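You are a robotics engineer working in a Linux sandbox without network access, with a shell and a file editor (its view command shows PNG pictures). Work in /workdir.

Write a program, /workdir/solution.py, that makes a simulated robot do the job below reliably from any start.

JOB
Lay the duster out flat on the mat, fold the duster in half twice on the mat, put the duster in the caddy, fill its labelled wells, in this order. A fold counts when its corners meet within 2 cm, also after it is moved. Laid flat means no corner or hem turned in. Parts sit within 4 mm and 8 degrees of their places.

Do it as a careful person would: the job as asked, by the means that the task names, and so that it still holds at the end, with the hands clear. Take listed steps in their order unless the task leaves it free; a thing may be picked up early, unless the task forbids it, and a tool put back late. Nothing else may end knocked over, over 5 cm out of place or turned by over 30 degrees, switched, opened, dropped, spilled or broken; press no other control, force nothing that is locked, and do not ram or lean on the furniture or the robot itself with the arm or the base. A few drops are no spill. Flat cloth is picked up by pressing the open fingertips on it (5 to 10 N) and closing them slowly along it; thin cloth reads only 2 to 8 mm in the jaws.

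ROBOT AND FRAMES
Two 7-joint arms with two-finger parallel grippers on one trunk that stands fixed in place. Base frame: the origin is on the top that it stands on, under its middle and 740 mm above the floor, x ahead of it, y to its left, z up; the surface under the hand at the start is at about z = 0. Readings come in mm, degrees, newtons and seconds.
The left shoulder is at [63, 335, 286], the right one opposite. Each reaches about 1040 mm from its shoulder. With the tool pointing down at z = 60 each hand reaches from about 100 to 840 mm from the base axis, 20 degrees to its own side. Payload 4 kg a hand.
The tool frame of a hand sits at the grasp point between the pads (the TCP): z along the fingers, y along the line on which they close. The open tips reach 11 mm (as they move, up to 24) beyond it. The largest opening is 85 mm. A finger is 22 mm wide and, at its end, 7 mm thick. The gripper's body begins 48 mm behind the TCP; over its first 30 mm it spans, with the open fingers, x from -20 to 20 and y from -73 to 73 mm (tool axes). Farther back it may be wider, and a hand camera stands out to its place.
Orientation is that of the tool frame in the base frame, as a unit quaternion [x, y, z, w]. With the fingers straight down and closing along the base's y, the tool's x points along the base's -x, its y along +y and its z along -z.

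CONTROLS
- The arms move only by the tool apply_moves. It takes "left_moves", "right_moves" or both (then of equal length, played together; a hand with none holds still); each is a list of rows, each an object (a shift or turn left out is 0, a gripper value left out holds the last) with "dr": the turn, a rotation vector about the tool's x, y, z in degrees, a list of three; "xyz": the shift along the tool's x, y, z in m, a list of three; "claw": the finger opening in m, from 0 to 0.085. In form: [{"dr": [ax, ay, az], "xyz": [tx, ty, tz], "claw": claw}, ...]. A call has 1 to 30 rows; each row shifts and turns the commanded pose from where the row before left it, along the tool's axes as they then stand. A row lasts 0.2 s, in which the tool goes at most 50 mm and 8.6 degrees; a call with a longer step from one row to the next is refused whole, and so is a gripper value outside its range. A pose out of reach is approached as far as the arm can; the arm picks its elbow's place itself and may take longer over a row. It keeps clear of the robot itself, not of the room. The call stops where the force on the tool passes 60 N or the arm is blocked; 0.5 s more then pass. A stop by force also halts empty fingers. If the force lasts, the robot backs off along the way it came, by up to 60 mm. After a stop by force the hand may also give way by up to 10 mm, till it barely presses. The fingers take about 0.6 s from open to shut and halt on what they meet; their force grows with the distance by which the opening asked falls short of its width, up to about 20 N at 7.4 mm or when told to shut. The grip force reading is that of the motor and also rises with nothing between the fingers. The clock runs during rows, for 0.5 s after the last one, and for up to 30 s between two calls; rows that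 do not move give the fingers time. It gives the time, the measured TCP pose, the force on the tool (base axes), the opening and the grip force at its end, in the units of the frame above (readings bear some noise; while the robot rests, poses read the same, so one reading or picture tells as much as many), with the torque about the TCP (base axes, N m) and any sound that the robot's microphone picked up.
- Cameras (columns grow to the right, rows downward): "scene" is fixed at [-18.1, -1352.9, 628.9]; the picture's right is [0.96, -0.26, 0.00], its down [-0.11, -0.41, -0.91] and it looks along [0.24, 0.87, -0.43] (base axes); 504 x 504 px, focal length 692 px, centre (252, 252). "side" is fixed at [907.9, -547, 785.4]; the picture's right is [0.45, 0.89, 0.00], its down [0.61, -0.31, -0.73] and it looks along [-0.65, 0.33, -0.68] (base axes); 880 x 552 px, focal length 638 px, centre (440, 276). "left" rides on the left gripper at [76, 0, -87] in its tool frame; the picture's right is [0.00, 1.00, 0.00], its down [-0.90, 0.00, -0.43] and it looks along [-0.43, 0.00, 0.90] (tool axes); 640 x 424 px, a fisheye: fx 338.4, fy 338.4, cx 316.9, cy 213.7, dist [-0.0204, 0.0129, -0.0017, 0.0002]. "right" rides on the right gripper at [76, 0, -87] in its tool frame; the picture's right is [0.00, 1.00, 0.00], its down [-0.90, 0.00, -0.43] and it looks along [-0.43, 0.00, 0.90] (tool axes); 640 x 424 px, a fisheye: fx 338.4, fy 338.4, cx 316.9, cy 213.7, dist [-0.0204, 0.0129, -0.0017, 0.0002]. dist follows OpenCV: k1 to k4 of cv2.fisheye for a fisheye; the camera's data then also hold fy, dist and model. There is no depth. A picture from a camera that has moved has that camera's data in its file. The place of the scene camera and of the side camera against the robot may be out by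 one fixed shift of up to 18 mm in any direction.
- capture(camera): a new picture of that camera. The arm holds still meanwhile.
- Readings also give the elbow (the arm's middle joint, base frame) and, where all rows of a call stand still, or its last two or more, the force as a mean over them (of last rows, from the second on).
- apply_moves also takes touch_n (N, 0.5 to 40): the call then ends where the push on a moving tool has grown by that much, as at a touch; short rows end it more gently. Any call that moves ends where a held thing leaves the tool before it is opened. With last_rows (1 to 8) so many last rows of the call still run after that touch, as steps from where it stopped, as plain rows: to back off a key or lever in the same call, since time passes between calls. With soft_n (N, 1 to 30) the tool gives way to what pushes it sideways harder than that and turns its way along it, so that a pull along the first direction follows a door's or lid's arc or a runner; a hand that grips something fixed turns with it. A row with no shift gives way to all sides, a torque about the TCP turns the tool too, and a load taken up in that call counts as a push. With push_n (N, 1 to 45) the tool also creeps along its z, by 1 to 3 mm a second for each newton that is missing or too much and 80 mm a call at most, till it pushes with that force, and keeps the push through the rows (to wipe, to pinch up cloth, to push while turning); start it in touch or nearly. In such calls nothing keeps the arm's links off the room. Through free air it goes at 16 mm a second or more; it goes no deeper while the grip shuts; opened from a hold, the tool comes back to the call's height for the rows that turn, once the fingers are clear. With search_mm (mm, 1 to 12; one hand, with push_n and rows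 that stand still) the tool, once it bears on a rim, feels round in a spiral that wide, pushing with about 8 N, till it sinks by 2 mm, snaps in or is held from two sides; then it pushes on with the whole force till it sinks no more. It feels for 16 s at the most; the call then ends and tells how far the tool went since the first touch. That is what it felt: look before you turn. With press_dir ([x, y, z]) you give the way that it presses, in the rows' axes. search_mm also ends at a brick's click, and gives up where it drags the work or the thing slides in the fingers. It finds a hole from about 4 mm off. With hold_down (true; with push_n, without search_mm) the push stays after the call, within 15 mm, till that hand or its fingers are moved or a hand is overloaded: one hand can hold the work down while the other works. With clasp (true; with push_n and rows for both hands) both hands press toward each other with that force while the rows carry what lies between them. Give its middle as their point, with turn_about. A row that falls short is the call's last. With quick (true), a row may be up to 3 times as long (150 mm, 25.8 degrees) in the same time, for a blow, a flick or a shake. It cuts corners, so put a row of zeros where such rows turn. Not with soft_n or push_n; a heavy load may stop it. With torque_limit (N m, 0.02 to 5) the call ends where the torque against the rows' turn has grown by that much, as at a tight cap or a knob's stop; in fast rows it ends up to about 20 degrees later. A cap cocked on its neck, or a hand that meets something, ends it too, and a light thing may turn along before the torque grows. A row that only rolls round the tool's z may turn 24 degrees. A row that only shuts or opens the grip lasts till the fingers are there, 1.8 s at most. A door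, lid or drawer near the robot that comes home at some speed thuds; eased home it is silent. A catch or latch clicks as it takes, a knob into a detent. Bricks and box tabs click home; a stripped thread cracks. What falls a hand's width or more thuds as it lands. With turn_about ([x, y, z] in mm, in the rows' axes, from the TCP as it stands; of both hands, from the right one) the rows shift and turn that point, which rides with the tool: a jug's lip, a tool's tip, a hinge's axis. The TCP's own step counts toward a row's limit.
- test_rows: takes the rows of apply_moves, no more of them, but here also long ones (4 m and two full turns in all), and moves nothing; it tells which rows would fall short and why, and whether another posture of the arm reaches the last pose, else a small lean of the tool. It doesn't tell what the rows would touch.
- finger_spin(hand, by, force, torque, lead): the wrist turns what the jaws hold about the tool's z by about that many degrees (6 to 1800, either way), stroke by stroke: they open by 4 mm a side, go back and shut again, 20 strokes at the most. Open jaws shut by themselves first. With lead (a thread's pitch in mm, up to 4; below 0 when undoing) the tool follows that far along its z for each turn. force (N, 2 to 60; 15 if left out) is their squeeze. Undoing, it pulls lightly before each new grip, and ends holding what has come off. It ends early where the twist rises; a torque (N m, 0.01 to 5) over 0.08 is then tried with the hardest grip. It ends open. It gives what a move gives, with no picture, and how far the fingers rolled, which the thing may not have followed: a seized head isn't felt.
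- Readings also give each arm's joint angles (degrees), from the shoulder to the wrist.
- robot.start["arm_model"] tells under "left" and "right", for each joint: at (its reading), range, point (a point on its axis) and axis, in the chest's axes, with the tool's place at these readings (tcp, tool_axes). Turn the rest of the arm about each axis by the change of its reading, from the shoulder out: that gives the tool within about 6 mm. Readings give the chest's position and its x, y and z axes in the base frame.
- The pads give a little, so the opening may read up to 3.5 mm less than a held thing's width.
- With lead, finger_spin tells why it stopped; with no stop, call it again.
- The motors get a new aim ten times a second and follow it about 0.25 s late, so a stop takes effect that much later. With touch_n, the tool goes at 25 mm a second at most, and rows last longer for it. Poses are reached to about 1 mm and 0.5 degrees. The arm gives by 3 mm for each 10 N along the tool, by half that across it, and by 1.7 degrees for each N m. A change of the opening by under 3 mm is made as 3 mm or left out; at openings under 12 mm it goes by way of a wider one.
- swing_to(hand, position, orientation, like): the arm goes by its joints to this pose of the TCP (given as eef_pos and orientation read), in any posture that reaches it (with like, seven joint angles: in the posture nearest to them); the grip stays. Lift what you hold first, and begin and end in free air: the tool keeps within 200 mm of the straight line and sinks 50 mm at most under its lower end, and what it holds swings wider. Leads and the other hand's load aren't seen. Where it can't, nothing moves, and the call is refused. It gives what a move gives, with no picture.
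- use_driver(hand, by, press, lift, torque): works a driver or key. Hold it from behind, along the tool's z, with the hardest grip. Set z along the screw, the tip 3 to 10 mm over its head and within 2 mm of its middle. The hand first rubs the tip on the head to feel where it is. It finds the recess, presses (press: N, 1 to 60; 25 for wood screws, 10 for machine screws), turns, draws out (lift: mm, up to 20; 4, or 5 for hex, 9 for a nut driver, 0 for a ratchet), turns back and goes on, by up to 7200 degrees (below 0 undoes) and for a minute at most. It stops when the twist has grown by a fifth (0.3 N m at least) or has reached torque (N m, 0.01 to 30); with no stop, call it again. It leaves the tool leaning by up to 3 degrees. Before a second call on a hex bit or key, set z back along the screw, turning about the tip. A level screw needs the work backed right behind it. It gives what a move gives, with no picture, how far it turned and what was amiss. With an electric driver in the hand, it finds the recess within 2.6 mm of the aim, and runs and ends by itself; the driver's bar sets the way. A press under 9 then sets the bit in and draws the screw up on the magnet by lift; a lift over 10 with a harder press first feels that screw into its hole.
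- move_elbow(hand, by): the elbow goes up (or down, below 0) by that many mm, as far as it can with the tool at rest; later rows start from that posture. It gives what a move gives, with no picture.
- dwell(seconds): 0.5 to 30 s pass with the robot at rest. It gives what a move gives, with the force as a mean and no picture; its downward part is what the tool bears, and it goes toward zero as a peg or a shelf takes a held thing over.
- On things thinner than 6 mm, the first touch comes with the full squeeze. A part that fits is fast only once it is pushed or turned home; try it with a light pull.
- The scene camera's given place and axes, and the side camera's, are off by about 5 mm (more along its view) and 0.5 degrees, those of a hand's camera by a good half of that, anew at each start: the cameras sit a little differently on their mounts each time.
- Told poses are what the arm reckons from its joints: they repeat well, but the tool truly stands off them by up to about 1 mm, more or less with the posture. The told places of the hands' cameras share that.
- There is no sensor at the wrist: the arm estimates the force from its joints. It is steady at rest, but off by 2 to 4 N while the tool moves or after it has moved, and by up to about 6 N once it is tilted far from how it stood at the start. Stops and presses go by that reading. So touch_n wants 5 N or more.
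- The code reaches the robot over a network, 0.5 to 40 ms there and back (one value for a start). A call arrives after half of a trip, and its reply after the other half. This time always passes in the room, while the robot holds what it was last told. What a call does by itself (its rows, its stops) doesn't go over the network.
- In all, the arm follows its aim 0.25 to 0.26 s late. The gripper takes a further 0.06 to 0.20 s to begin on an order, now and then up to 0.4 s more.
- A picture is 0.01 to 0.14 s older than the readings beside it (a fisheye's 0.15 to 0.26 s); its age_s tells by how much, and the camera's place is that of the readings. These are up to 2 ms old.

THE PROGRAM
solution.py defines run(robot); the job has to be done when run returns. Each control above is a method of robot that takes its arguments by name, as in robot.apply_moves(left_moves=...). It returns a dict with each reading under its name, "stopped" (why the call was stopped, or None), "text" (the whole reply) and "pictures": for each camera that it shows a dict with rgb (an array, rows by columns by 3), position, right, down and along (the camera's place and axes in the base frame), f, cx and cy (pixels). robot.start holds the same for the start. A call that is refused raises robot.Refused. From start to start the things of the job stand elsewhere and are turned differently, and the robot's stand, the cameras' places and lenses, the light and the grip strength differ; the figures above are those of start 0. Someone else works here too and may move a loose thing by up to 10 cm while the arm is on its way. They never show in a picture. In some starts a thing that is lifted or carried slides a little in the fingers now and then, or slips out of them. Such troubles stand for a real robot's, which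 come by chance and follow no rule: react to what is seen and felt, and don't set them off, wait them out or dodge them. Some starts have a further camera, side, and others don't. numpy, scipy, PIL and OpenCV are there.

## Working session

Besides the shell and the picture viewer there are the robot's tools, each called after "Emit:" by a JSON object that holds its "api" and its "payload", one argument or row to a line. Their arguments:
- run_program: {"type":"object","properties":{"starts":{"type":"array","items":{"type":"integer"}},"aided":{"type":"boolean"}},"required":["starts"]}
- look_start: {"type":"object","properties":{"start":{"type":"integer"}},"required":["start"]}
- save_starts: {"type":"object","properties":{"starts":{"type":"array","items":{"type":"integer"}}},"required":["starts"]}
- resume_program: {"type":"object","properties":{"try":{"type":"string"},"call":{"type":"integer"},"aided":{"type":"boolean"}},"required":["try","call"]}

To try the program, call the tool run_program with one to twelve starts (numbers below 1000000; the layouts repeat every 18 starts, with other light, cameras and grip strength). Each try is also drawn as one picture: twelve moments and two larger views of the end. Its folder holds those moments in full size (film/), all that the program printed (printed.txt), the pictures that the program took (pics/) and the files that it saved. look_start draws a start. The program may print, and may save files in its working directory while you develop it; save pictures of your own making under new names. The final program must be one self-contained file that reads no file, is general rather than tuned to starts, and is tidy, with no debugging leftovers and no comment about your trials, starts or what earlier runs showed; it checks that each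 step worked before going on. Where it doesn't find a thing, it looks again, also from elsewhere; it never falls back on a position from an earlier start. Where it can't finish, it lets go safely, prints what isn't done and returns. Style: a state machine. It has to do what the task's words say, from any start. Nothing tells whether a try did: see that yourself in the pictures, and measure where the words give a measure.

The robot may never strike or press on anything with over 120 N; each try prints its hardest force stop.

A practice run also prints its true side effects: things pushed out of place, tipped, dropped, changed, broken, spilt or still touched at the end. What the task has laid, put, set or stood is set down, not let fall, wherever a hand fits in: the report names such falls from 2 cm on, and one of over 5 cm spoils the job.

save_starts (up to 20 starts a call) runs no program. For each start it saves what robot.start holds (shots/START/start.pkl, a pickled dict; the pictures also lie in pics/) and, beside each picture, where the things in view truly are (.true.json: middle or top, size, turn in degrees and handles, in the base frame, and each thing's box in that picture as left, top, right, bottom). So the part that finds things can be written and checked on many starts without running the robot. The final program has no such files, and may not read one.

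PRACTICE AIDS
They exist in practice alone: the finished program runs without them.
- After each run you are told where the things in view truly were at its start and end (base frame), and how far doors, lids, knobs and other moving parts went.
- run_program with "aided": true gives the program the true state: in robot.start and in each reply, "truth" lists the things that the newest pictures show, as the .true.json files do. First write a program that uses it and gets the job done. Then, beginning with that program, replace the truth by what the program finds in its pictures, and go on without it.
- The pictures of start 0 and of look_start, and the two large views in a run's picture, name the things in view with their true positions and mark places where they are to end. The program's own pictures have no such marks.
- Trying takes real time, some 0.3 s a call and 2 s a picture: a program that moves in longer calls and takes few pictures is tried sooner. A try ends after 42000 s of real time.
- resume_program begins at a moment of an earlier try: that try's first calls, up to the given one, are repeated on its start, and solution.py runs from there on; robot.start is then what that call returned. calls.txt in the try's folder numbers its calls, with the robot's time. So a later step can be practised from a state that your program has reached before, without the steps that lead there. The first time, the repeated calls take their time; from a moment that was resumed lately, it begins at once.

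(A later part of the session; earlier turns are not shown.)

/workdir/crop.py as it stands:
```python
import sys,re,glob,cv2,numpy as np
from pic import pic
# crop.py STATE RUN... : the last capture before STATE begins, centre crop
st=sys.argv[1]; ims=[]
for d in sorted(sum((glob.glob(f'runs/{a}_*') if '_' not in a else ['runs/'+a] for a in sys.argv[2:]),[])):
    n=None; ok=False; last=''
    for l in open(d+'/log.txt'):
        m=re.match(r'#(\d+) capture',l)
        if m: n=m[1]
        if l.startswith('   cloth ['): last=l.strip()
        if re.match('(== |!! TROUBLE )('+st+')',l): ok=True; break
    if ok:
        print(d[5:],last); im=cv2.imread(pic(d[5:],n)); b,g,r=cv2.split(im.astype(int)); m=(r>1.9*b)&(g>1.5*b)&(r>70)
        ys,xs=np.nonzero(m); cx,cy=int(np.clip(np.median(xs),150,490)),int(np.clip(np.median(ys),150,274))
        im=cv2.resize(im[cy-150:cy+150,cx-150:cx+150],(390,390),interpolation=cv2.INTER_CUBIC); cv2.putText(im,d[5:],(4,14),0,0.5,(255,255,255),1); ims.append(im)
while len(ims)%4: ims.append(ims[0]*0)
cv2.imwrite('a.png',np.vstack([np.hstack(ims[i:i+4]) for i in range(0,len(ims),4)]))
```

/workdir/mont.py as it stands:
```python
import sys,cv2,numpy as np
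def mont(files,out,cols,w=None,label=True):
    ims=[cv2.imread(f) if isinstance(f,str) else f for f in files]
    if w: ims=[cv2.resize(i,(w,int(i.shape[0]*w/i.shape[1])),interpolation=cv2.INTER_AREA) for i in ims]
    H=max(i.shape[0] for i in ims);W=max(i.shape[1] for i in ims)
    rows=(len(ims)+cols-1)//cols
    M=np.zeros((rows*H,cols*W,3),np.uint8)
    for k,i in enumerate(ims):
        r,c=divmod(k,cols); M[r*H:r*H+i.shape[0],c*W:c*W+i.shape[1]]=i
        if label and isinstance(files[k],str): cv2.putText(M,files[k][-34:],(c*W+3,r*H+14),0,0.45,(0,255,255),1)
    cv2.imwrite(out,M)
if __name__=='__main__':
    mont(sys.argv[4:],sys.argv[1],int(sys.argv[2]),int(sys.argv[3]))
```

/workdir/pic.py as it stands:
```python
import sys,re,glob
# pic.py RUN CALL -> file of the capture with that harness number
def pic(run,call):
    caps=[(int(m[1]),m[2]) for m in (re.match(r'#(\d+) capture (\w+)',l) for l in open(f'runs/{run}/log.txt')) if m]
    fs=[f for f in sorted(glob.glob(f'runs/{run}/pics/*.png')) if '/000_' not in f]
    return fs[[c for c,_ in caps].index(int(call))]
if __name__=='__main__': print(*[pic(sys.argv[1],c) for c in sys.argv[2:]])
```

```bash
cd /workdir && for d in runs/143_* runs/144_*; do echo -n "${d:5} "; awk '/== fold_once/{p=1} p&&/== (align|fold_twice|recover)/{exit} p&&/ ap /' $d/log.txt | grep -E 'gap=[0-9]\.' | sed -E 's/.* ap (.) \[[^]]*\] F=\[ *([-0-9]*)[.0-9]* .*gap=([0-9.]*).*/\1\2:\3/' | tr '\n' ' '; echo; done; awk '/== smooth/{p=1} p&&/== (fold_twice)/{exit} p' runs/144_start36/log.txt | grep -E '==|cloth|own|ap l' | tail -16 | sed -E 's/, /,/g; s/ +/ /g; s/J=.*//' | cut -c1-150; python crop.py 'align' 144_start36 144_start34 144_start0 144_start9 >/dev/null; python mont.py a.png 2 640 $(python pic.py 144_start36 $(grep -B4 -m1 '== align'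 runs/144_start36/log.txt | grep -o '^#[0-9]* capture' | tr -dc 0-9) $(grep -B4 -m1 '== fold_once' runs/144_start36/log.txt | grep -o '^#[0-9]* capture' | tr -dc 0-9))
```

```text
143_start0 l0:2.5 r-0:2.5 l1:2.5 r-0:2.5 l-0:2.5 r0:2.5 
143_start14 l-2:2.4 r1:2.0 l-2:2.4 r0:2.0 l-0:2.4 r2:2.0 
143_start19 l0:2.4 r0:1.9 l0:2.4 r0:1.9 l0:2.4 r-0:1.9 
143_start21 l-0:2.4 r-1:2.0 l0:2.0 r0:2.0 l0:2.4 r1:2.0 
143_start22 l0:2.0 r-1:2.0 l0:2.0 r-2:2.0 l1:2.0 r-2:2.0 
143_start23 l0:3.0 r0:2.2 l0:2.2 r-1:2.2 l0:2.2 r0:2.2 
143_start28 l-0:2.8 r0:2.0 l-0:2.8 r-1:2.0 l-1:2.8 r0:2.0 
143_start29 l1:2.3 r-0:2.3 l0:2.3 r0:2.3 l2:2.3 r0:2.3 
143_start33 l0:2.3 r-1:2.1 l1:2.3 r-0:2.1 l0:2.3 r-1:2.1 
143_start34 l-0:2.7 r-0:2.3 l-0:2.7 r-1:1.9 l-0:2.7 r-0:2.3 
143_start35 l-2:2.4 r0:2.4 l-0:2.4 r-0:2.4 l-1:2.4 r0:2.4 
143_start9 l0:2.4 r-0:1.6 l2:2.4 r-2:1.6 l1:2.4 r-0:1.6 
144_start0 l1:2.5 r-0:2.5 l0:2.5 r1:2.5 l0:2.5 r-0:2.5 
144_start29 l-0:4.0 r-0:2.0 l0:2.3 r-0:2.0 l0:2.3 r-0:2.0 
144_start34 l1:2.3 r-0:1.5 l-0:2.3 r-0:2.3 l-1:2.3 r-0:2.3 l-0:2.3 r-0:2.3 
144_start35 
144_start36 l0:2.7 r-0:2.1 l0:1.7 r0:2.1 l0:1.7 r0:2.1 
144_start38 
144_start42 l-1:2.4 r-1:2.0 l-1:2.4 r-1:2.0 l0:2.4 r0:2.0 
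144_start43 l-1:2.0 r-0:2.0 l-0:2.0 r-0:2.0 l-1:2.0 r1:2.0 
144_start44 l-1:2.3 r-0:2.1 l-0:2.3 r-0:2.1 l-0:2.3 r0:2.1 
144_start9 l0:2.0 r-0:2.0 l0:2.0 r0:2.0 l0:2.0 r2:2.0 
#94 t=190.7 ap l [-55.7 103.7 191. ] F=[ 0.3 -1.1 1. ] gap=35.7 
#95 t=192.2 ap l [-69.1 43.8 28.4] F=[-0.4 -2.3 1.4] gap=35.7 
#96 t=205.1 ap l [-68.5 43.2 27.8] F=[ 0. -1.3 6.3] gap=2.7 
 own [[-104,-114,3],[257,-115,2],[262,206,1],[-96,206,13]] D 486/486 open 0.92 top 17.0
#97 t=208.2 ap l [-44.8 45.3 218.5] F=[ 0.8 -1.2 1.1] gap=1.7 
 own [[-89,44,50],[270,34,27],[296,47,33],[-59,50,20]] D 385/386 open 0.1 top 206.0
#98 t=212.7 ap l [-66. 208. 37.5] F=[ 0.6 -2. 7.1] gap=1.7 
 own [[-112,69,3],[247,42,7],[274,52,1],[-86,42,3]] D 386/386 open 0.53 top 26.0
#99 t=214.9 ap l [-66.3 208.9 38.2] F=[-1.2 -0.6 1.3] gap=36.3 
 own [[-113,68,3],[247,42,7],[274,52,1],[-85,41,3]] D 387/387 open 0.53 top 25.0
#100 t=215.8 ap l [-66. 207.3 126.3] F=[-0.6 -0.6 1.5] gap=36.3 
 own [[-112,67,3],[247,42,7],[274,52,1],[-85,41,3]] D 386/386 open 0.55 top 17.0
#101 t=218.9 ap l [-72.1 269.8 299.9] F=[ 0.1 -0.3 1.2] gap=85.3 
#102 capture right own [[-112,67,3],[247,42,7],[274,52,1],[-85,41,3]] D 386/386 open 0.55 top 17.0
 cloth [[-90,50],[274,53],[271,222],[-92,219]] sides [364. 169.7 363.3 168.6] area 0.515 blunt [48.1 17. 14.1 19.8]
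== align after call 103 rt=508 cpu=9
```

View /workdir/a.png

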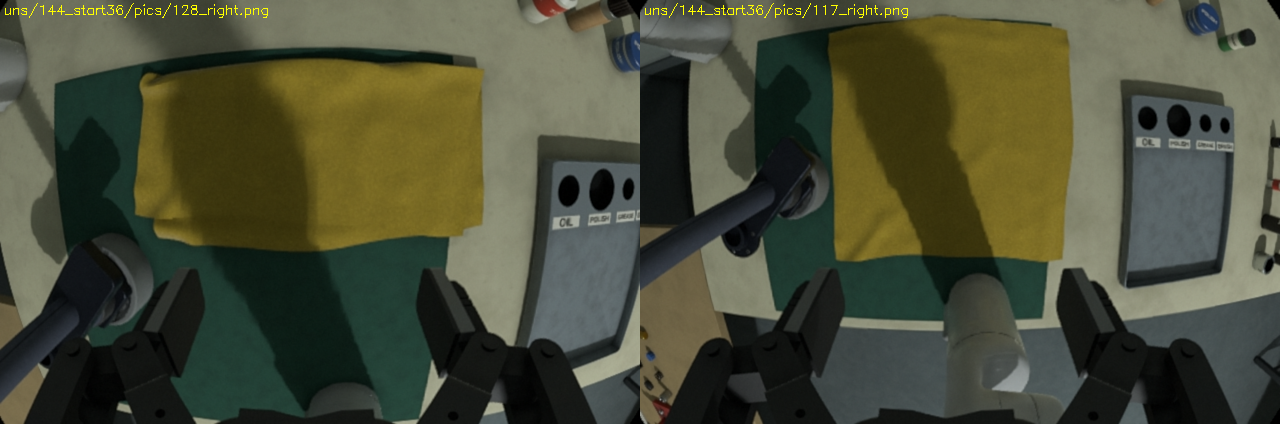

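```bash
cd /workdir && wc -l src/*.py && cat src/p1_core.py
```

```text
  109 src/harness.py
  339 src/p1_core.py
  286 src/p2_view.py
  223 src/p3_items.py
  118 src/p4_cloth.py
  345 src/p5_job.py
  452 src/p6_states.py
 1872 total
"""Lay the duster flat, fold it twice, put it in the caddy and fill the caddy's wells.

Lengths are in mm and angles in degrees.  Once the mat has been found, places are given in the
mat's frame: the origin is its middle, u runs along an edge toward the caddy, v to the left of
that, z up.  Headings count from u toward v.
"""
import collections
import dataclasses
import functools
import itertools
import math
import re

import cv2
import numpy as np
from scipy import ndimage, optimize
from scipy.spatial.transform import Rotation

UP = np.array([0.0, 0.0, 1.0])
HANDS = ("left", "right")
CAMERA = np.array([76.0, 0.0, -87.0])      # a hand camera in its tool frame
WRIST = 310.0                              # from the TCP back to the wrist
MAT_TOP = 2.0
CLOTH = 360.0                              # the duster's side
WALL = 425.0                               # the hands stay at lower v than this


class Trouble(Exception):
    """A step did not go as it should."""


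# ---------------------------------------------------------------- geometry

def along(heading):
    """The level unit vector with this heading."""
    return np.array([math.cos(math.radians(heading)), math.sin(math.radians(heading)), 0.0])


def heading_of(vector):
    return math.degrees(math.atan2(vector[1], vector[0]))


def wrap(angle, period=360.0):
    return (angle + period / 2) % period - period / 2


def at(point, z):
    """The point moved to height z."""
    return np.array([point[0], point[1], z], float)


def span(a, b):
    """The level distance between two points."""
    return math.hypot(a[0] - b[0], a[1] - b[1])


def tip_over(toward, angle):
    return Rotation.from_rotvec(along(toward + 90) * math.radians(angle))


def down(camera, lean=0.0, toward=None):
    """Fingers down, the camera on the side given by a heading, the wrist leaning to another."""
    upright = Rotation.from_euler("z", camera + 180, degrees=True) * Rotation.from_quat([0, 1, 0, 0])
    return tip_over(camera if toward is None else toward, lean) * upright


def attitude(rot):
    """The camera's heading, and the lean as a rotation vector in axes turned by that heading."""
    fingers = rot.apply(UP)
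    lean = tip_over(heading_of(-fingers), math.degrees(math.atan2(span(fingers, UP), -fingers[2])))
    camera = heading_of((lean.inv() * rot).apply([1, 0, 0]))
    return camera, Rotation.from_euler("z", -camera, degrees=True).apply(lean.as_rotvec())


def by_tips(tips, rot, gap=0.0):
    """The pose that has the lowest edge of the fingertips at a point."""
    beyond = math.sqrt(57.5 ** 2 - (gap / 2 - 5.5) ** 2) - 33
    tcp = np.asarray(tips, float) - rot.apply(UP) * beyond + UP * 11 * abs(rot.apply([1, 0, 0])[2])
    return tcp, rot


def by_camera(place, rot):
    """The pose that has the hand's camera at a point."""
    return np.asarray(place, float) - rot.apply(CAMERA), rot


class Frame:
    """A level frame, given in the base frame."""

    def __init__(self, origin=(0, 0, 0), heading=0.0):
        self.origin = at(origin, 0)
        self.turn = Rotation.from_euler("z", heading, degrees=True)

    def to_base(self, point):
        return self.origin + self.turn.apply(np.asarray(point, float))

    def from_base(self, point):
        return self.turn.inv().apply(np.asarray(point, float) - self.origin)


# ---------------------------------------------------------------- arms

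class Chain:
    """The joints of one arm, in the base frame."""

    def __init__(self, model, chest):
        self.zero = np.array(model["at"])
        self.limits = np.array(model["range"])
        self.points = np.array(model["point"]) + chest
        self.axes = np.array(model["axis"]) / np.linalg.norm(model["axis"], axis=1)[:, None]
        self.tcp = np.array(model["tcp"]) + chest
        self.tool = Rotation.from_matrix(np.array(model["tool_axes"]).T).as_matrix()

    def forward(self, angles):
        rot, shift, points, axes = np.eye(3), np.zeros(3), [], []
        for point, axis, angle in zip(self.points, self.axes, angles - self.zero):
            points.append(rot @ point + shift)
            axes.append(rot @ axis)
            turn = cv2.Rodrigues(axes[-1] * math.radians(angle))[0]
            rot, shift = turn @ rot, turn @ (shift - points[-1]) + points[-1]
        return rot @ self.tcp + shift, rot @ self.tool, np.array(points), np.array(axes)

    def solve(self, place, rot):
        """Joint angles with the elbow up, and by how much they miss the pose."""
        out = heading_of(place - rot.apply(UP) * WRIST - self.points[0])
        sign = np.sign(self.axes[0][2])
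        angles = np.array([sign * out, 20, 0, 100, 0, 60, -sign * wrap(out - heading_of(rot.apply([1, 0, 0])))])
        goal = rot.as_matrix()
        for _ in range(60):
            tcp, tool, points, axes = self.forward(angles)
            miss = np.r_[place - tcp, 300 * cv2.Rodrigues(goal @ tool.T)[0].ravel()]
            jacobian = np.vstack([np.cross(axes, tcp - points).T, 300 * axes.T])
            inverse = jacobian.T @ np.linalg.inv(jacobian @ jacobian.T + 100 * np.eye(6))
            elbow_up = np.array([0, 0, -0.5 * math.radians(angles[2]), 0, 0, 0, 0])
            change = inverse @ miss + elbow_up - inverse @ (jacobian @ elbow_up)
            change *= min(1.0, 0.4 / max(np.abs(change).max(), 1e-9))
            angles = np.clip(angles + np.degrees(change), self.limits[:, 0], self.limits[:, 1])
            if np.abs(change).max() < 1e-3:
                break
        return angles, np.linalg.norm(miss)


class Arms:
    """Both arms, moved by poses in the work frame."""

    def __init__(self, robot):
        self.robot = robot
        self.now = robot.start
        self.frame = Frame()
        chest = np.array(robot.start["chest position"])
        self.chains = {hand: Chain(robot.start["arm_model"][hand], chest) for hand in HANDS}

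    def pose(self, hand):
        return (self.frame.from_base(self.now[hand + "_eef_pos"]),
                self.frame.turn.inv() * Rotation.from_quat(self.now[hand + "_orientation"]))

    def place(self, hand):
        return self.pose(hand)[0]

    def tips(self, hand):
        """Where the tips of a shut hand are."""
        place, rot = self.pose(hand)
        return place + rot.apply(UP) * 24

    def gap(self, hand):
        return self.now[hand + "_finger_gap"]

    def force(self, hand):
        return self.frame.turn.inv().apply(self.now[hand + "_wrist_force"])

    def foot(self, hand):
        return at(self.frame.from_base(self.chains[hand].points[0]), 0)

    def posture(self, hand, pose):
        return self.chains[hand].solve(self.frame.to_base(pose[0]), self.frame.turn * pose[1])

    def call(self, name, **arguments):
        try:
            self.now = getattr(self.robot, name)(**arguments)
        except self.robot.Refused as refusal:
            raise Trouble(f"a move was refused: {refusal}") from refusal
        return self.now["stopped"]

    def between(self, hand, start, end):
        """The way from one pose to another, as a function of 0 to 1, rolling as the wrist allows."""
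        (camera0, lean0), (camera1, lean1) = attitude(start[1]), attitude(end[1])
        out0, out1 = (heading_of(p - rot.apply(UP) * WRIST - self.foot(hand)) for p, rot in (start, end))
        roll = wrap(out1 - out0) + wrap(camera1 - out1) - wrap(camera0 - out0)
        if abs(wrap(roll)) < 60:
            roll = wrap(roll)

        def pose(share):
            camera = camera0 + roll * share
            lean = Rotation.from_euler("z", camera, degrees=True).apply(lean0 + (lean1 - lean0) * share)
            return start[0] + (end[0] - start[0]) * share, Rotation.from_rotvec(lean) * down(camera)
        return pose

    def move(self, step=45.0, rest=0, slack=12.0, again=True, **arguments):
        """Take the hands through lists of (place, rotation[, gap]); None keeps what was.

        Returns True where a touch that was asked for ended the move.
        """
        ways = {hand: arguments.pop(hand) for hand in HANDS if hand in arguments}
        ends = {hand: self.pose(hand) for hand in ways}
        rows, trails = {hand: [] for hand in ways}, {hand: [] for hand in ways}
        for stage in zip(*ways.values()):
            legs, count = {}, 1
            for hand, (place, rot, *gap) in zip(ways, stage):
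                start = ends[hand]
                ends[hand] = (start[0] if place is None else np.asarray(place, float),
                              start[1] if rot is None else rot)
                leg = self.between(hand, start, ends[hand])
                rate = max((leg(s)[1].inv() * leg(s + 0.01)[1]).magnitude() for s in (0, 0.5, 0.99)) * 100
                count = max(count, math.ceil(np.linalg.norm(ends[hand][0] - start[0]) / step),
                            math.ceil(math.degrees(rate) / 8.2))
                legs[hand] = leg, {"claw": gap[0] / 1000} if gap else {}
            for hand, (leg, claw) in legs.items():
                poses = [leg(i / count) for i in range(count + 1)]
                trails[hand] += poses[:-1]
                rows[hand] += [{"xyz": (rot0.inv().apply(place1 - place0) / 1000).tolist(),
                                "dr": (rot0.inv() * rot1).as_rotvec(degrees=True).tolist(), **claw}
                               for (place0, rot0), (place1, rot1) in zip(poses, poses[1:])]
        rows = {hand: some + [{}] * rest for hand, some in rows.items()}
        for first in range(0, len(next(iter(rows.values()))), 30):
            part = {hand + "_moves": some[first:first + 30] for hand, some in rows.items()}
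            stopped = self.call("apply_moves", **part, **arguments)
            if stopped and "as much as was asked" in stopped:
                return True
            if stopped and "left the tool" in stopped and min(map(self.gap, ways)) > 20:
                return self.go(step=step, rest=rest, slack=slack, **ends, **arguments)
            if stopped and "blocked" in stopped and again:
                row = max(0, first + int(re.search(r"row (\d+)|$", stopped)[1] or 0) - 5)
                self.go(again=False, slack=60, **{hand: trail[:row + 1][-1] for hand, trail in trails.items()})
            if stopped:
                raise Trouble(f"a move was stopped: {stopped}")
        for hand, (place, rot) in ends.items():
            reached, turned = self.pose(hand)
            if np.linalg.norm(reached - place) > slack or (turned.inv() * rot).magnitude() > 0.15:
                if again:
                    return self.go(step=step, rest=rest, slack=slack, again=False, **ends, **arguments)
                raise Trouble("a move fell short of its pose")
        return False

    def go(self, **arguments):
        """Like move, with one pose for a hand."""
        return self.move(**{key: [value] if key in HANDS else value for key, value in arguments.items()})

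    def shift(self, **arguments):
        """Like go, with a shift for a hand."""
        return self.go(**{key: (self.place(key) + value, None) if key in HANDS else value
                          for key, value in arguments.items()})

    def jaws(self, **gaps):
        """Set the openings, and wait till the fingers stand."""
        self.go(**{hand: (None, None, gap) for hand, gap in gaps.items()}, rest=1)
        self.await_fingers(gaps)

    def await_fingers(self, gaps):
        for _ in range(3):
            before = {hand: self.gap(hand) for hand in gaps}
            if all(abs(before[hand] - gap) < 4 for hand, gap in gaps.items()):
                break
            self.call("dwell", seconds=0.5)
            if all(abs(before[hand] - self.gap(hand)) < 0.5 for hand in gaps):
                break

    def pinch(self, hands, opening, push=6.0, inward=None):
        """Press the open fingertips on cloth and shut them slowly.

        With inward, the hand follows so that only the outer finger slides, in that direction.
        """
        gaps = [opening, *np.arange(opening - 5.5, 11.9, -5.5), 0.0]
        arguments = {}
        for hand in hands:
            to_tool = self.pose(hand)[1].inv()
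            follow = np.zeros(3) if inward is None else to_tool.apply(inward) / 2000
            closing = [{"claw": gap / 1000, "xyz": (follow * (wider - gap)).tolist()}
                       for wider, gap in zip(gaps, gaps[1:])]
            arguments[hand + "_moves"] = [{}] * 3 + closing + [{}] * 3
            if len(hands) == 1:
                arguments["press_dir"] = to_tool.apply(-UP).tolist()
        stopped = self.call("apply_moves", push_n=push, **arguments)
        if stopped:
            raise Trouble(f"a pinch was stopped: {stopped}")

    def drag(self, **shifts):
        """Press the fingertips on cloth and draw it along by a shift for each hand."""
        count = int(max(map(np.linalg.norm, shifts.values())) / 6) + 1
        steps = {hand: self.pose(hand)[1].inv().apply(shift) / count / 1000 for hand, shift in shifts.items()}
        rows = {hand + "_moves": [{}] * 3 + [{"xyz": step.tolist()}] * count + [{}] for hand, step in steps.items()}
        stopped = self.call("apply_moves", push_n=5, **rows)
        if stopped:
            raise Trouble(f"a stroke was stopped: {stopped}")

    def settle(self, hand):
        """Sink gently till what the hand holds bears on something."""
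        downward = self.pose(hand)[1].inv().apply(-UP).tolist()
        for _ in range(3):
            before = self.place(hand)[2]
            self.call("apply_moves", **{hand + "_moves": [{}]}, push_n=6, press_dir=downward)
            if before - self.place(hand)[2] < 50:
                break

    def swing(self, hand, pose):
        """Go to a pose by the joints, into the posture with the elbow up."""
        stopped = self.call("swing_to", hand=hand, position=self.frame.to_base(pose[0]).tolist(),
                            orientation=(self.frame.turn * pose[1]).as_quat().tolist(),
                            like=self.posture(hand, pose)[0].tolist())
        if stopped:
            raise Trouble(f"a swing was stopped: {stopped}")

    def raise_elbow(self, hand, allowed=45):
        """Bring an elbow that has sunk to one side back up, in free air."""
        if abs(self.now[hand + "_joint angles"][2]) > allowed:
            self.swing(hand, self.pose(hand))

    def reaches(self, hand, pose):
        """Whether the arm has this pose well within its range."""
        chain = self.chains[hand]
        wrist = self.frame.to_base(pose[0] - pose[1].apply(UP) * WRIST)
        if not 262 < np.linalg.norm(wrist - chain.points[1]) < 722:
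            return False
        angles, miss = self.posture(hand, pose)
        room = np.minimum(angles - chain.limits[:, 0], chain.limits[:, 1] - angles)
        return miss < 3 and bool(np.all(room > [5, 5, 5, 2, 5, 8, 18]))

    def route(self, hand, pose):
        """The poses by which a raised hand gets to another: straight, or by way of upright ones at an easy reach."""
        start = self.pose(hand)
        way = [self.between(hand, start, pose)(share) for share in (0.1, 0.3, 0.5, 0.7, 0.9)]
        wrists = np.array([place - rot.apply(UP) * WRIST for place, rot in way])
        shoulder = self.frame.from_base(self.chains[hand].points[1])
        if np.linalg.norm(wrists - shoulder, axis=1).max() < 724 and wrists[:, 1].max() < WALL - 50:
            return [pose]
        stations = []
        for place, rot in (start, pose):
            inward = along(heading_of(shoulder - place)) * np.clip(span(shoulder, place) - 480, 0, 130)
            stations.append((place + inward, down(attitude(rot)[0])))
        return [*stations, pose]
```

```bash
cd /workdir && cat src/p6_states.py
```

```text
# ---------------------------------------------------------------- the job

FLAT_MIDDLE = (83.0, 46.0)                     # where the flat duster clears the robot's feet
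SPINE = np.array([[271.0, 224], [-93, 223]])   # where the ends of the first fold lie within reach
HANG = 216.0                                   # the v at which the strip's end is held up
STROKES = down(5, 16, 85), down(45, 28, 35), down(0), down(0, 5)      # how the hands reach its corners
READY = {"right": ([135, 20, 150], down(45, 15, 85), 0), "left": ([0, 250, 170], down(0), 0)}
LEFT_ASIDE = [-70, 270, 300], down(0), 85
STEPS = "spread", "lay_anew", "smooth", "fold_once", "align", "put_in", "fill"      # for each stage
PLEAT = 1.75                                   # the least opening of jaws that hold a pleat well
TWO_LAYERS = 2.8                               # the least opening of jaws that hold both layers of the strip
TWO_FACES = 2.1                                # the same, where they hold them flat
OVERHANG = 7.0                                 # how far the duster in the tray may seem to reach over its walls
HANDS_APART = 280.0                            # the distance at which the hands can turn freely
MOST_STEPS = 150
MOST_TROUBLES = 25


class Job(Porter):
    """The state machine.  Each state does one step, checks it and names the next state."""

    def run(self, state="survey"):
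        troubles = collections.Counter()
        for _ in range(MOST_STEPS):
            try:
                state = getattr(self, state)()
            except Trouble as trouble:
                print(f"{state}: {trouble}")
                troubles[state] += 1
                if troubles[state] > (MOST_TROUBLES if state in ("park", "fill") else 4):
                    break
                state = "recover"
            if state == "done":
                break
        self.finish(state == "done")

    def survey(self):
        """Find the caddy, the mat and the items."""
        self.arms.frame = Frame()
        pictures = self.first_look()
        pictures.append(self.find_frame(pictures[-1]))
        self.arms.raise_elbow("left", 20)
        self.find_items([self.view(pictures[2]), self.view(pictures[-1])])
        return "choose"

    def choose(self):
        """Name the step that is due."""
        if self.to_park():
            return "park"
        return "check" if len(self.filled) == len(ITEMS) else STEPS[self.stage]

    def recover(self):
        """Put down what the hands hold, and look where everything is."""
        self.clear_hands()
        if self.caddy is None:
            return "survey"
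        views = [self.view_from(by_camera([420, 150, 360], down(-60, 5)), left=LEFT_ASIDE),
                 self.view_from(self.overhead([220, 60], 470))]
        self.check_caddy(views[1])
        self.find_items(views)
        if self.stage != STOWED:
            self.find_stage()
        return "choose"

    def check(self):
        """See that the duster lies in the tray and each item stands in its well."""
        views = [self.view_from(self.overhead(self.caddy.place(ahead, 60), 330)) for ahead in (-80, 40)]
        for name, item in ITEMS.items():
            parts = [dataclasses.replace(item, bands=((paint, max(start, Caddy.TOP), end, *rest),))
                     for paint, start, end, *rest in item.bands if end > Caddy.TOP + 10]
            score = max(find_standing(views, part, self.caddy.well(name), 8, lambda feet: Caddy.FLOOR)[2] for part in parts)
            if score < 0.15 and name in trace_wells(views[0], self.caddy):
                self.filled.remove(name)
                raise Trouble(f"the {name} is not seen in its well")
        return "done"

    def finish(self, done):
        """Take the hands clear, and say what is left undone."""
        try:
            self.clear_hands()
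        except Trouble as trouble:
            print(f"the hands may not be clear: {trouble}")
        steps = {FLAT: "lay the duster flat", HALVED: "fold it once", QUARTERED: "fold it again",
                 STOWED: "put it in the caddy"}
        left = [step for stage, step in steps.items() if self.stage < stage]
        left += [f"put the {name} in its well" for name in Caddy.WELLS if name not in self.filled]
        print("The job is done." if done else "Not done: " + ", ".join(left or ["the last check"]) + ".")

    def clear_hands(self):
        """Set down an item or lay down the duster, open the hands and raise them."""
        arms = self.arms
        gripping = [hand for hand in HANDS if arms.gap(hand) > 0.7 and arms.now[hand + "_grip_force"] > 8]
        if "right" in gripping and arms.gap("right") > 18:
            arms.settle("right")
        elif gripping and self.stage < QUARTERED and max(arms.place(hand)[2] for hand in gripping) > 140:
            lowered = {"left": ([-20, 260, 40], down(0)), "right": ([0, 60, 40], down(0))}
            if "left" not in gripping:
                arms.go(left=LEFT_ASIDE, slack=60)
            elif "right" not in gripping:
                arms.go(right=([330, -40, 300], down(0)), slack=60)
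            arms.go(**{hand: lowered[hand] for hand in gripping}, step=25, slack=60)
        arms.jaws(**{hand: min(85, arms.gap(hand) + 22) for hand in HANDS})
        arms.go(**{hand: (at(arms.place(hand), max(HOVER + 30, arms.place(hand)[2])), None) for hand in HANDS},
                step=30, slack=60)
        apart = at(arms.place("left") - arms.place("right"), 0)
        if np.linalg.norm(apart) < HANDS_APART - 10:
            arms.shift(left=unit(apart) * HANDS_APART - apart, slack=60)

    # ---- the items

    def to_park(self):
        """The items that have to be stood somewhere else first."""
        return [name for name, (foot, axis) in self.places.items() if name not in self.filled
                and (axis[2] < 0.7 or foot[2] > 8 or in_the_way(foot) and self.stage != STOWED)]

    def park(self):
        """Stand one item that has fallen, or is in the duster's way, on a free place."""
        waiting = sorted(self.to_park(), key=lambda name: -self.places[name][0][1])
        for least, name in itertools.product((12, 1, -4), waiting):
            grasp = self.grasp_pose(name, least)
            if grasp:
                if self.sight(name, grasp):
                    self.stand_down(name, self.take(name, self.grasp_pose(name, least) or grasp))
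                return "choose"
        raise Trouble(f"the {waiting[0]} cannot be reached")

    def fill(self):
        """Stand the next item in its well."""
        name = next(name for name in Caddy.WELLS if name not in self.filled)
        grasp = self.grasp_pose(name, 3, for_well=True)
        for_well = grasp is not None
        grasp = grasp or self.grasp_pose(name, 1) or self.grasp_pose(name, -4)
        if grasp is None:
            raise Trouble(f"the {name} cannot be reached")
        if self.sight(name, grasp):
            hold = self.take(name, self.grasp_pose(name, 1, for_well) or grasp)
            if not for_well:
                self.stand_down(name, hold)
            elif self.insert(name, hold):
                self.filled.append(name)
        return "choose"

    # ---- looking at the duster

    def holding(self, *hands):
        for hand in hands:
            if self.arms.gap(hand) < 0.7:
                raise Trouble(f"the {hand} hand has no cloth")

    def see_cloth(self, middle, height, reach=300):
        """Take the left hand aside and look down on the duster."""
        view = self.view_from(self.overhead(middle, height), left=LEFT_ASIDE)
        for hand in HANDS:
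            self.arms.raise_elbow(hand, 20)
        self.shape = find_cloth(view, at(middle, 0), reach, MAT_TOP + 3)
        if self.shape is None:
            raise Trouble("the duster was not found")

    def overhang(self):
        """How far the duster, as last seen, reaches over the tray's walls."""
        return np.abs(self.caddy.local(self.shape.outline)[:, :2]).max() - Caddy.TRAY

    def find_stage(self):
        """Look for the duster on the whole bench and tell from its shape how far it has got."""
        self.see_cloth([280, 30], 500, 480)
        if self.stage == HEAPED and self.overhang() < 60:
            return
        self.see_cloth(np.clip(self.shape.middle[:2], [90, -60], [520, 135]), 480 if self.stage < HALVED else 360, 380)
        if self.stage >= HALVED and self.shape.measures(*QUARTER):
            self.stage = STOWED if self.overhang() < OVERHANG else QUARTERED
        elif self.stage >= FLAT and self.shape.measures(*ROUGH_HALF):
            self.stage = HALVED
        else:
            self.stage = OPEN if self.shape.lies_open() else RUMPLED

    def tray_corners(self):
        """Look into the tray; give the duster's two corners on the mat's side in the tray's frame."""
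        for _ in range(2):
            view = self.view_from(by_camera(self.caddy.place(-20, 30, 300), down(self.caddy.heading + 15, -12)))
            if self.check_caddy(view):
                break
        caddy = self.caddy
        tips = [cloth_tip(view, caddy.place(-85, side * 85), 62, 8, caddy.heading + side * 135) for side in (1, -1)]
        if any(tip is None for tip in tips):
            raise Trouble("the duster's corners were not found")
        return [caddy.local(tip) for tip in tips]

    # ---- laying it flat

    def spread(self):
        """Lift the duster out of the tray by two neighbouring corners and lay it out."""
        arms = self.arms
        left, right = self.tray_corners()
        arms.raise_elbow("right", 20)
        caddy = self.caddy
        place = caddy.place(max(right[0] + 18, -92), max(right[1] + 22, -85), 8)
        rot = down(caddy.heading + 20, 10, caddy.heading)
        arms.move(right=[(*by_tips(place + UP * 60, rot, 24), 24), by_tips(place, rot, 24)])
        arms.pinch(["right"], 24, 7)
        self.holding("right")
        reach = CLOTH - 24 - (caddy.local(place)[1] - right[1])
        for lean in range(14, 36, 4):
            rot = down(caddy.heading, -lean)
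            off_wall = 2 + 11 / math.cos(math.radians(lean)) + 22 * math.tan(math.radians(lean))
            place = caddy.place(max(left[0] + 12, off_wall - Caddy.TRAY), min(left[1] - 22, 80), 8)
            if arms.reaches("left", (at(place, 100), rot)):
                break
        reach -= left[1] - caddy.local(place)[1] + 4
        arms.move(left=[(place + [-110, 50, 200], rot, 38), by_tips(place + UP * 60, rot, 38), by_tips(place, rot, 38)])
        arms.pinch(["left"], 38, 7)
        self.holding(*HANDS)
        arms.shift(left=UP * 75, right=UP * 75, step=25, rest=2)
        self.holding(*HANDS)
        level = (arms.place("left") + arms.place("right"))[1] / 2
        arms.move(step=30, rest=5, **both([
            side_by_side([370, 0.7 * level + 15, 206], -90, 220, down(0, -22), down(20, 10, 0)),
            side_by_side([345, 0.3 * level + 50, 336], -90, reach - 25, down(0, -26), down(22)),
            side_by_side([330, 75, 396], -90, reach - 4, *HANGING)]))
        return self.lay_out(reach)

    def lay_anew(self):
        """Take a duster that lies badly by the ends of one hem and lay it out again."""
        arms = self.arms
        ends = self.shape.neighbours()
        if ends is None:
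            raise Trouble("no corners of the duster were found")
        poses = {hand: by_tips(at(end, 6), down(0), 30) for hand, end in zip(("right", "left"), ends)}
        free = [hand for hand, pose in poses.items() if arms.reaches(hand, pose) and self.room_at(pose, None, 30) > -26
                and self.caddy.distance(pose[0]) > 35]
        if not free:
            raise Trouble("the duster's corners cannot be reached")
        arms.move(**{hand: [(at(poses[hand][0], 190), down(0), 30 * (len(free) - 1)), poses[hand]] for hand in free})
        if len(free) == 1:
            hand, = free
            way = at({"left": [-40, 325], "right": [60, 100]}[hand] - poses[hand][0][:2], 0)
            arms.drag(**{hand: unit(way) * min(130, np.linalg.norm(way))})
            arms.shift(**{hand: UP * 130})
            self.see_cloth([110, 100], 500, 380)
            return "lay_anew"
        arms.pinch(HANDS, 30)
        arms.shift(left=UP * 60, right=UP * 60, step=25, rest=2)
        self.holding(*HANDS)
        width = min(max(span(*ends) - 8, 200), CLOTH - 54)
        arms.move(step=30, **both([side_by_side([120, 110, 190], -90, width, down(-15, 10, 180), down(20, 10, 100)),
                                   side_by_side([330, 75, 396], -90, width, *HANGING)]))
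        arms.move(touch_n=8, rest=4, **both([side_by_side([330, 75, 396], -90, CLOTH - 52, *HANGING)]))
        return self.lay_out(span(*map(arms.tips, HANDS)))

    def lay_out(self, reach):
        """Lower the hanging duster onto its hem and draw it down over the mat."""
        arms = self.arms
        self.holding(*HANDS)
        arms.move(step=25, **both([
            side_by_side([330, 75, 346], -90, reach - 4, down(-10, 26, 175), down(25, 5, 90)),
            side_by_side([305, 74, 328], -90, reach - 2, down(-10, 24, 175), down(26, 8, 95)),
            side_by_side([250, 72, 304], -90, reach, down(-10, 22, 175), down(28, 12, 100)),
            side_by_side([95, 65, 146], -90, reach + 3, down(-15, 10, 180), down(35, 25, 100))]))
        arms.move(step=20, **both([side_by_side([-62, 50, 12], -90, reach, down(-20, 5, 90), down(30, 15, 85))]))
        arms.jaws(left=35, right=35)
        arms.shift(left=[10, 10, 120], right=[10, -5, 120])
        self.see_cloth([90, 45], 480)
        if not self.shape.lies_open():
            raise Trouble("the duster does not lie open")
        self.stage = OPEN
        return "choose"

    def smooth(self):
        """Draw opposite corners to their places with the fingertips, till the duster lies flat and square."""
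        sides, patience = [], 3
        for _ in range(14):
            shape = self.shape
            shifts = at(FLAT_MIDDLE, shape.corners[0, 2]) + OUTWARD * (CLOTH / 2 - 2) - shape.corners
            misses = np.linalg.norm(shifts, axis=1)
            if shape.measures(CLOTH - 4, CLOTH - 4, 6) and misses.max() < 13:
                self.stage = FLAT
                return "choose"
            if not shape.measures(CLOTH, CLOTH, 120):
                break
            sides.append(shape.sides)
            longest = np.max(sides[-3:], axis=0)
            if len(sides) >= patience and longest.min() < CLOTH - 20:
                blunt = max((longest.argmin(), (longest.argmin() + 1) % 4), key=lambda end: shape.bluntness[end])
                self.stroke({blunt: ([55, 55, 0], -OUTWARD[blunt] * 70)})
                sides, patience = [], 5
            else:
                pair = (0, 2) if misses[::2].max() > misses[1::2].max() else (1, 3)
                self.stroke({i: ([24, 15, 0], shifts[i] * min(1, 60 / misses[i])) for i in pair})
            self.see_cloth([90, 45], 480)
        print("smooth: the duster does not lie flat")
        self.stage = RUMPLED
        return "choose"

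    def stroke(self, strokes):
        """Draw the duster along by some corners, each given with how far inside it to press, and the shift.

        Drawn outward, a corner pulls the cloth flat; drawn inward, it rolls out what is turned under.
        """
        arms, ways, shifts = self.arms, {}, {}
        for i, (inside, shift) in strokes.items():
            hand = "right" if i < 2 or i + 1 in strokes else "left"
            pose = by_tips(at(self.shape.corners[i] - OUTWARD[i] * inside, 6), STROKES[i])
            ways[hand], shifts[hand] = [READY[hand], (pose[0] + UP * 70, pose[1]), pose], shift
        arms.move(**ways)
        arms.drag(**shifts)
        arms.move(**{hand: [(arms.place(hand) + UP * 80, None), READY[hand]] for hand in ways})

    # ---- folding it and putting it away

    def fold_once(self):
        """Lift the duster by the ends of its middle line and lay the two halves down together."""
        arms, corners = self.arms, self.shape.corners
        ends = (corners[0] + corners[3]) / 2, (corners[1] + corners[2]) / 2
        heading, distance = heading_of(ends[1] - ends[0]), span(*ends) - 56
        middle, rot = sum(ends) / 2 - [0, 2, 0], down(heading)
        places = [middle + along(heading) * side * distance / 2 for side in (-1, 1)]
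        arms.go(right=(at(places[1], 170), rot, 36), left=(at(places[0] + [15, 60, 0], 190), rot, 36))
        for attempt in range(3):
            arms.go(**{hand: by_tips(at(place, 6), rot, 36) for hand, place in zip(HANDS, places)})
            arms.pinch(HANDS, 36)
            if min(map(arms.gap, HANDS)) > PLEAT or attempt == 2:
                break
            arms.jaws(left=36, right=36)
        self.holding(*HANDS)

        def line(*places):
            return both(side_by_side(place, 0, distance - 2, down(0), down(0)) for place in np.array(places, float))

        arms.move(step=25, rest=4, **line((102, middle[1], 60), (106, middle[1], 195)))
        self.holding(*HANDS)
        arms.move(step=20, **line((92, 15, 195), (90, 20, 170), (88, 60, 150), (86, 90, 120),
                                  (84, 150, 65), (84, 208, 12)))
        arms.jaws(left=36, right=36)
        arms.shift(left=UP * 90, right=UP * 90)
        self.see_cloth([90, 135], 330)
        if not self.shape.measures(*ROUGH_HALF):
            raise Trouble("the first fold is not even")
        self.stage = HALVED
        return "choose"

    def align(self):
        """Where the strip has shifted or is wrinkled, draw the ends of its fold to their places."""
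        for _ in range(5):
            misses = SPINE - self.shape.corners[2:, :2]
            shifts = np.c_[np.clip(misses, [-110, 0], [110, 60]), [0, 0]]
            if self.shape.measures(*HALF) and np.abs(shifts).max() < 22:
                return "fold_twice"
            if not self.shape.measures(*ROUGH_HALF):
                break
            self.stroke({2: ([25, 12, 0], shifts[0]), 3: ([25, 12, 0], shifts[1])})
            self.see_cloth([110, 135], 360)
        print("align: the first fold is not even")
        self.stage = RUMPLED
        return "choose"

    def lift_spine(self):
        """Pinch the strip's near end at its fold with the left hand, and raise it."""
        arms, corners = self.arms, self.shape.corners
        outward = heading_of(corners[2] + corners[1] - corners[3] - corners[0])
        place = self.shape.end_at(corners[2, 1] - 13) - along(outward) * 21
        rot = tip_over(90, 3) * down(88 + outward, 8, outward)
        arms.move(left=[([90, 250, 220], down(60), 54), by_tips(place + UP * 100, rot, 54)],
                  right=[([300, 50, 180], down(120, 15, -15)), by_camera([place[0] + 75, HANG - 105, 200], down(150, 28, -15))])
        for _ in range(3):
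            arms.move(left=[by_tips(place + UP * height, rot, 54) for height in (40, 9)])
            arms.pinch(["left"], 54, inward=-along(outward))
            if arms.gap("left") > TWO_LAYERS:
                grip = at(arms.tips("left"), 0)
                arms.move(left=[by_tips(grip + [8, 2, 25], across(0, 8)), by_tips([grip[0] - 5, HANG, 92], across(-25, 10))],
                          step=15, rest=2)
                return
            arms.jaws(left=54)
        raise Trouble("the strip's end could not be pinched")

    def take_hems(self):
        """Take the corner that hangs from the left hand by its faces, so that it gets no crease."""
        arms = self.arms
        lookout, rot = arms.pose("right"), down(145, 55, -5)
        for deeper, behind in ((0, 7), (3, 12), (6, 3), (3, 19), (6, 12)):
            self.holding("left")
            tip = cloth_tip(self.view(), arms.tips("left") + [50, -85, 0], 70, 2, -5)
            if tip is not None:
                place = by_tips([tip[0] - 34 - deeper, 0.6 * tip[1] + 0.4 * (HANG - 95) + 21, 12], rot)[0]
                around = place + [0, behind, 2]
                before = around - rot.apply(UP) * 55
                arms.move(right=[(before, rot, 46), (around, rot), (around, rot, 34), (place, rot)], step=15)
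                arms.jaws(right=0)
                if arms.gap("right") > TWO_FACES:
                    return
                arms.move(right=[(None, None, 34), (before, rot), (*lookout, 85)], rest=2)
        arms.go(left=by_tips(at(arms.tips("left") + [10, 60, 0], 14), across(0, 8)), step=15)
        raise Trouble("the strip's hanging corner was not caught")

    def fold_twice(self):
        """Hold the strip's near end by both corners, draw it clear of the trunk and turn it over onto the far end."""
        arms = self.arms
        self.lift_spine()
        self.take_hems()
        corner, heading = np.array([10.0, 60.0, 0.0]), 0.0
        arms.move(**page_poses(corner - along(0) * 35, heading, 0, 1), step=15)
        for first, last in ((0, 4), (4, 6)):
            self.holding(*HANDS)
            arms.move(**page_poses(corner, heading, first, last), step=20, rest=1)
            view = self.view()
            seen = cloth_tip(view, corner, 55, 5, -135)
            corner = corner if seen is None else at(seen, 0)
            seen = None if first else cloth_tip(view, corner + [0, 175, 0], 50, 10, 135)
            heading = heading if seen is None else np.clip(heading_of(seen - corner) - 87.5, -8, 8)
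        arms.move(**page_poses(corner, heading, 6, 7), step=20)
        arms.jaws(right=20)
        place = arms.place("right")
        arms.move(right=[(place + [-40, -6, 16], None), (place + [-45, -30, 70], None)], step=15)
        arms.jaws(left=44)
        arms.shift(left=[-45, 0, -2], step=10)
        arms.go(left=(arms.place("left") + [0, 50, 120], None), right=(arms.place("right") + [70, 0, 50], across(0, 0)))
        self.lead = 45.0
        self.see_cloth([105, 135], 300)
        if not self.shape.measures(*QUARTER):
            raise Trouble("the second fold is not even")
        self.stage = QUARTERED
        return "choose"

    def put_in(self):
        """Take the folded duster by its closed corner, which ties all the layers, and draw it into the tray."""
        arms, shape = self.arms, self.shape
        self.check_caddy(self.view_from(self.overhead(self.caddy.place(-90, 130), 300)))
        caddy = self.caddy
        corner = shape.corners[np.argmax(shape.corners @ along(self.lead))]
        outward = heading_of(corner - shape.middle) - 45
        place = at(corner - along(outward) * 10 - along(outward + 90) * 20, 0 if caddy.distance(corner) > 0 else 4)
        rot = down(outward + 90, 12, outward)
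        arms.move(right=[(*by_tips(place + UP * 90, rot, 52), 52), by_tips(place + UP * 14, rot, 52)])
        arms.pinch(["right"], 52, inward=-along(outward))
        way = [(np.array([205.0, 195, 30]), -10), (np.array([255.0, 145, 40]), -30)]
        way += [(caddy.place(ahead, left, z), caddy.heading + turn) for ahead, left, z, turn in INTO_TRAY]
        onward = along(caddy.heading - 45)
        way = [step for step in way[:-1] if (step[0] - place) @ onward > 20] + way[-1:]
        for part in way[:2], way[2:-3], way[2:][-3:]:
            self.holding("right")
            if part:
                arms.move(right=[by_tips(tips, down(turn + 90, 18, turn)) for tips, turn in part], step=20)
                self.lead = 22 + part[-1][1] * 0.75 if arms.gap("right") > 0.7 else self.lead - 15
        arms.jaws(right=25)
        arms.shift(right=along(caddy.heading - 90) * 15 + UP * 80)
        self.see_cloth(caddy.place(0, 30)[:2], 330, 250)
        if self.overhang() > OVERHANG or not self.shape.measures(*QUARTER):
            raise Trouble("the duster does not lie folded in the tray")
        self.stage = STOWED
        return "choose"


def run(robot):
    Job(robot).run()
```

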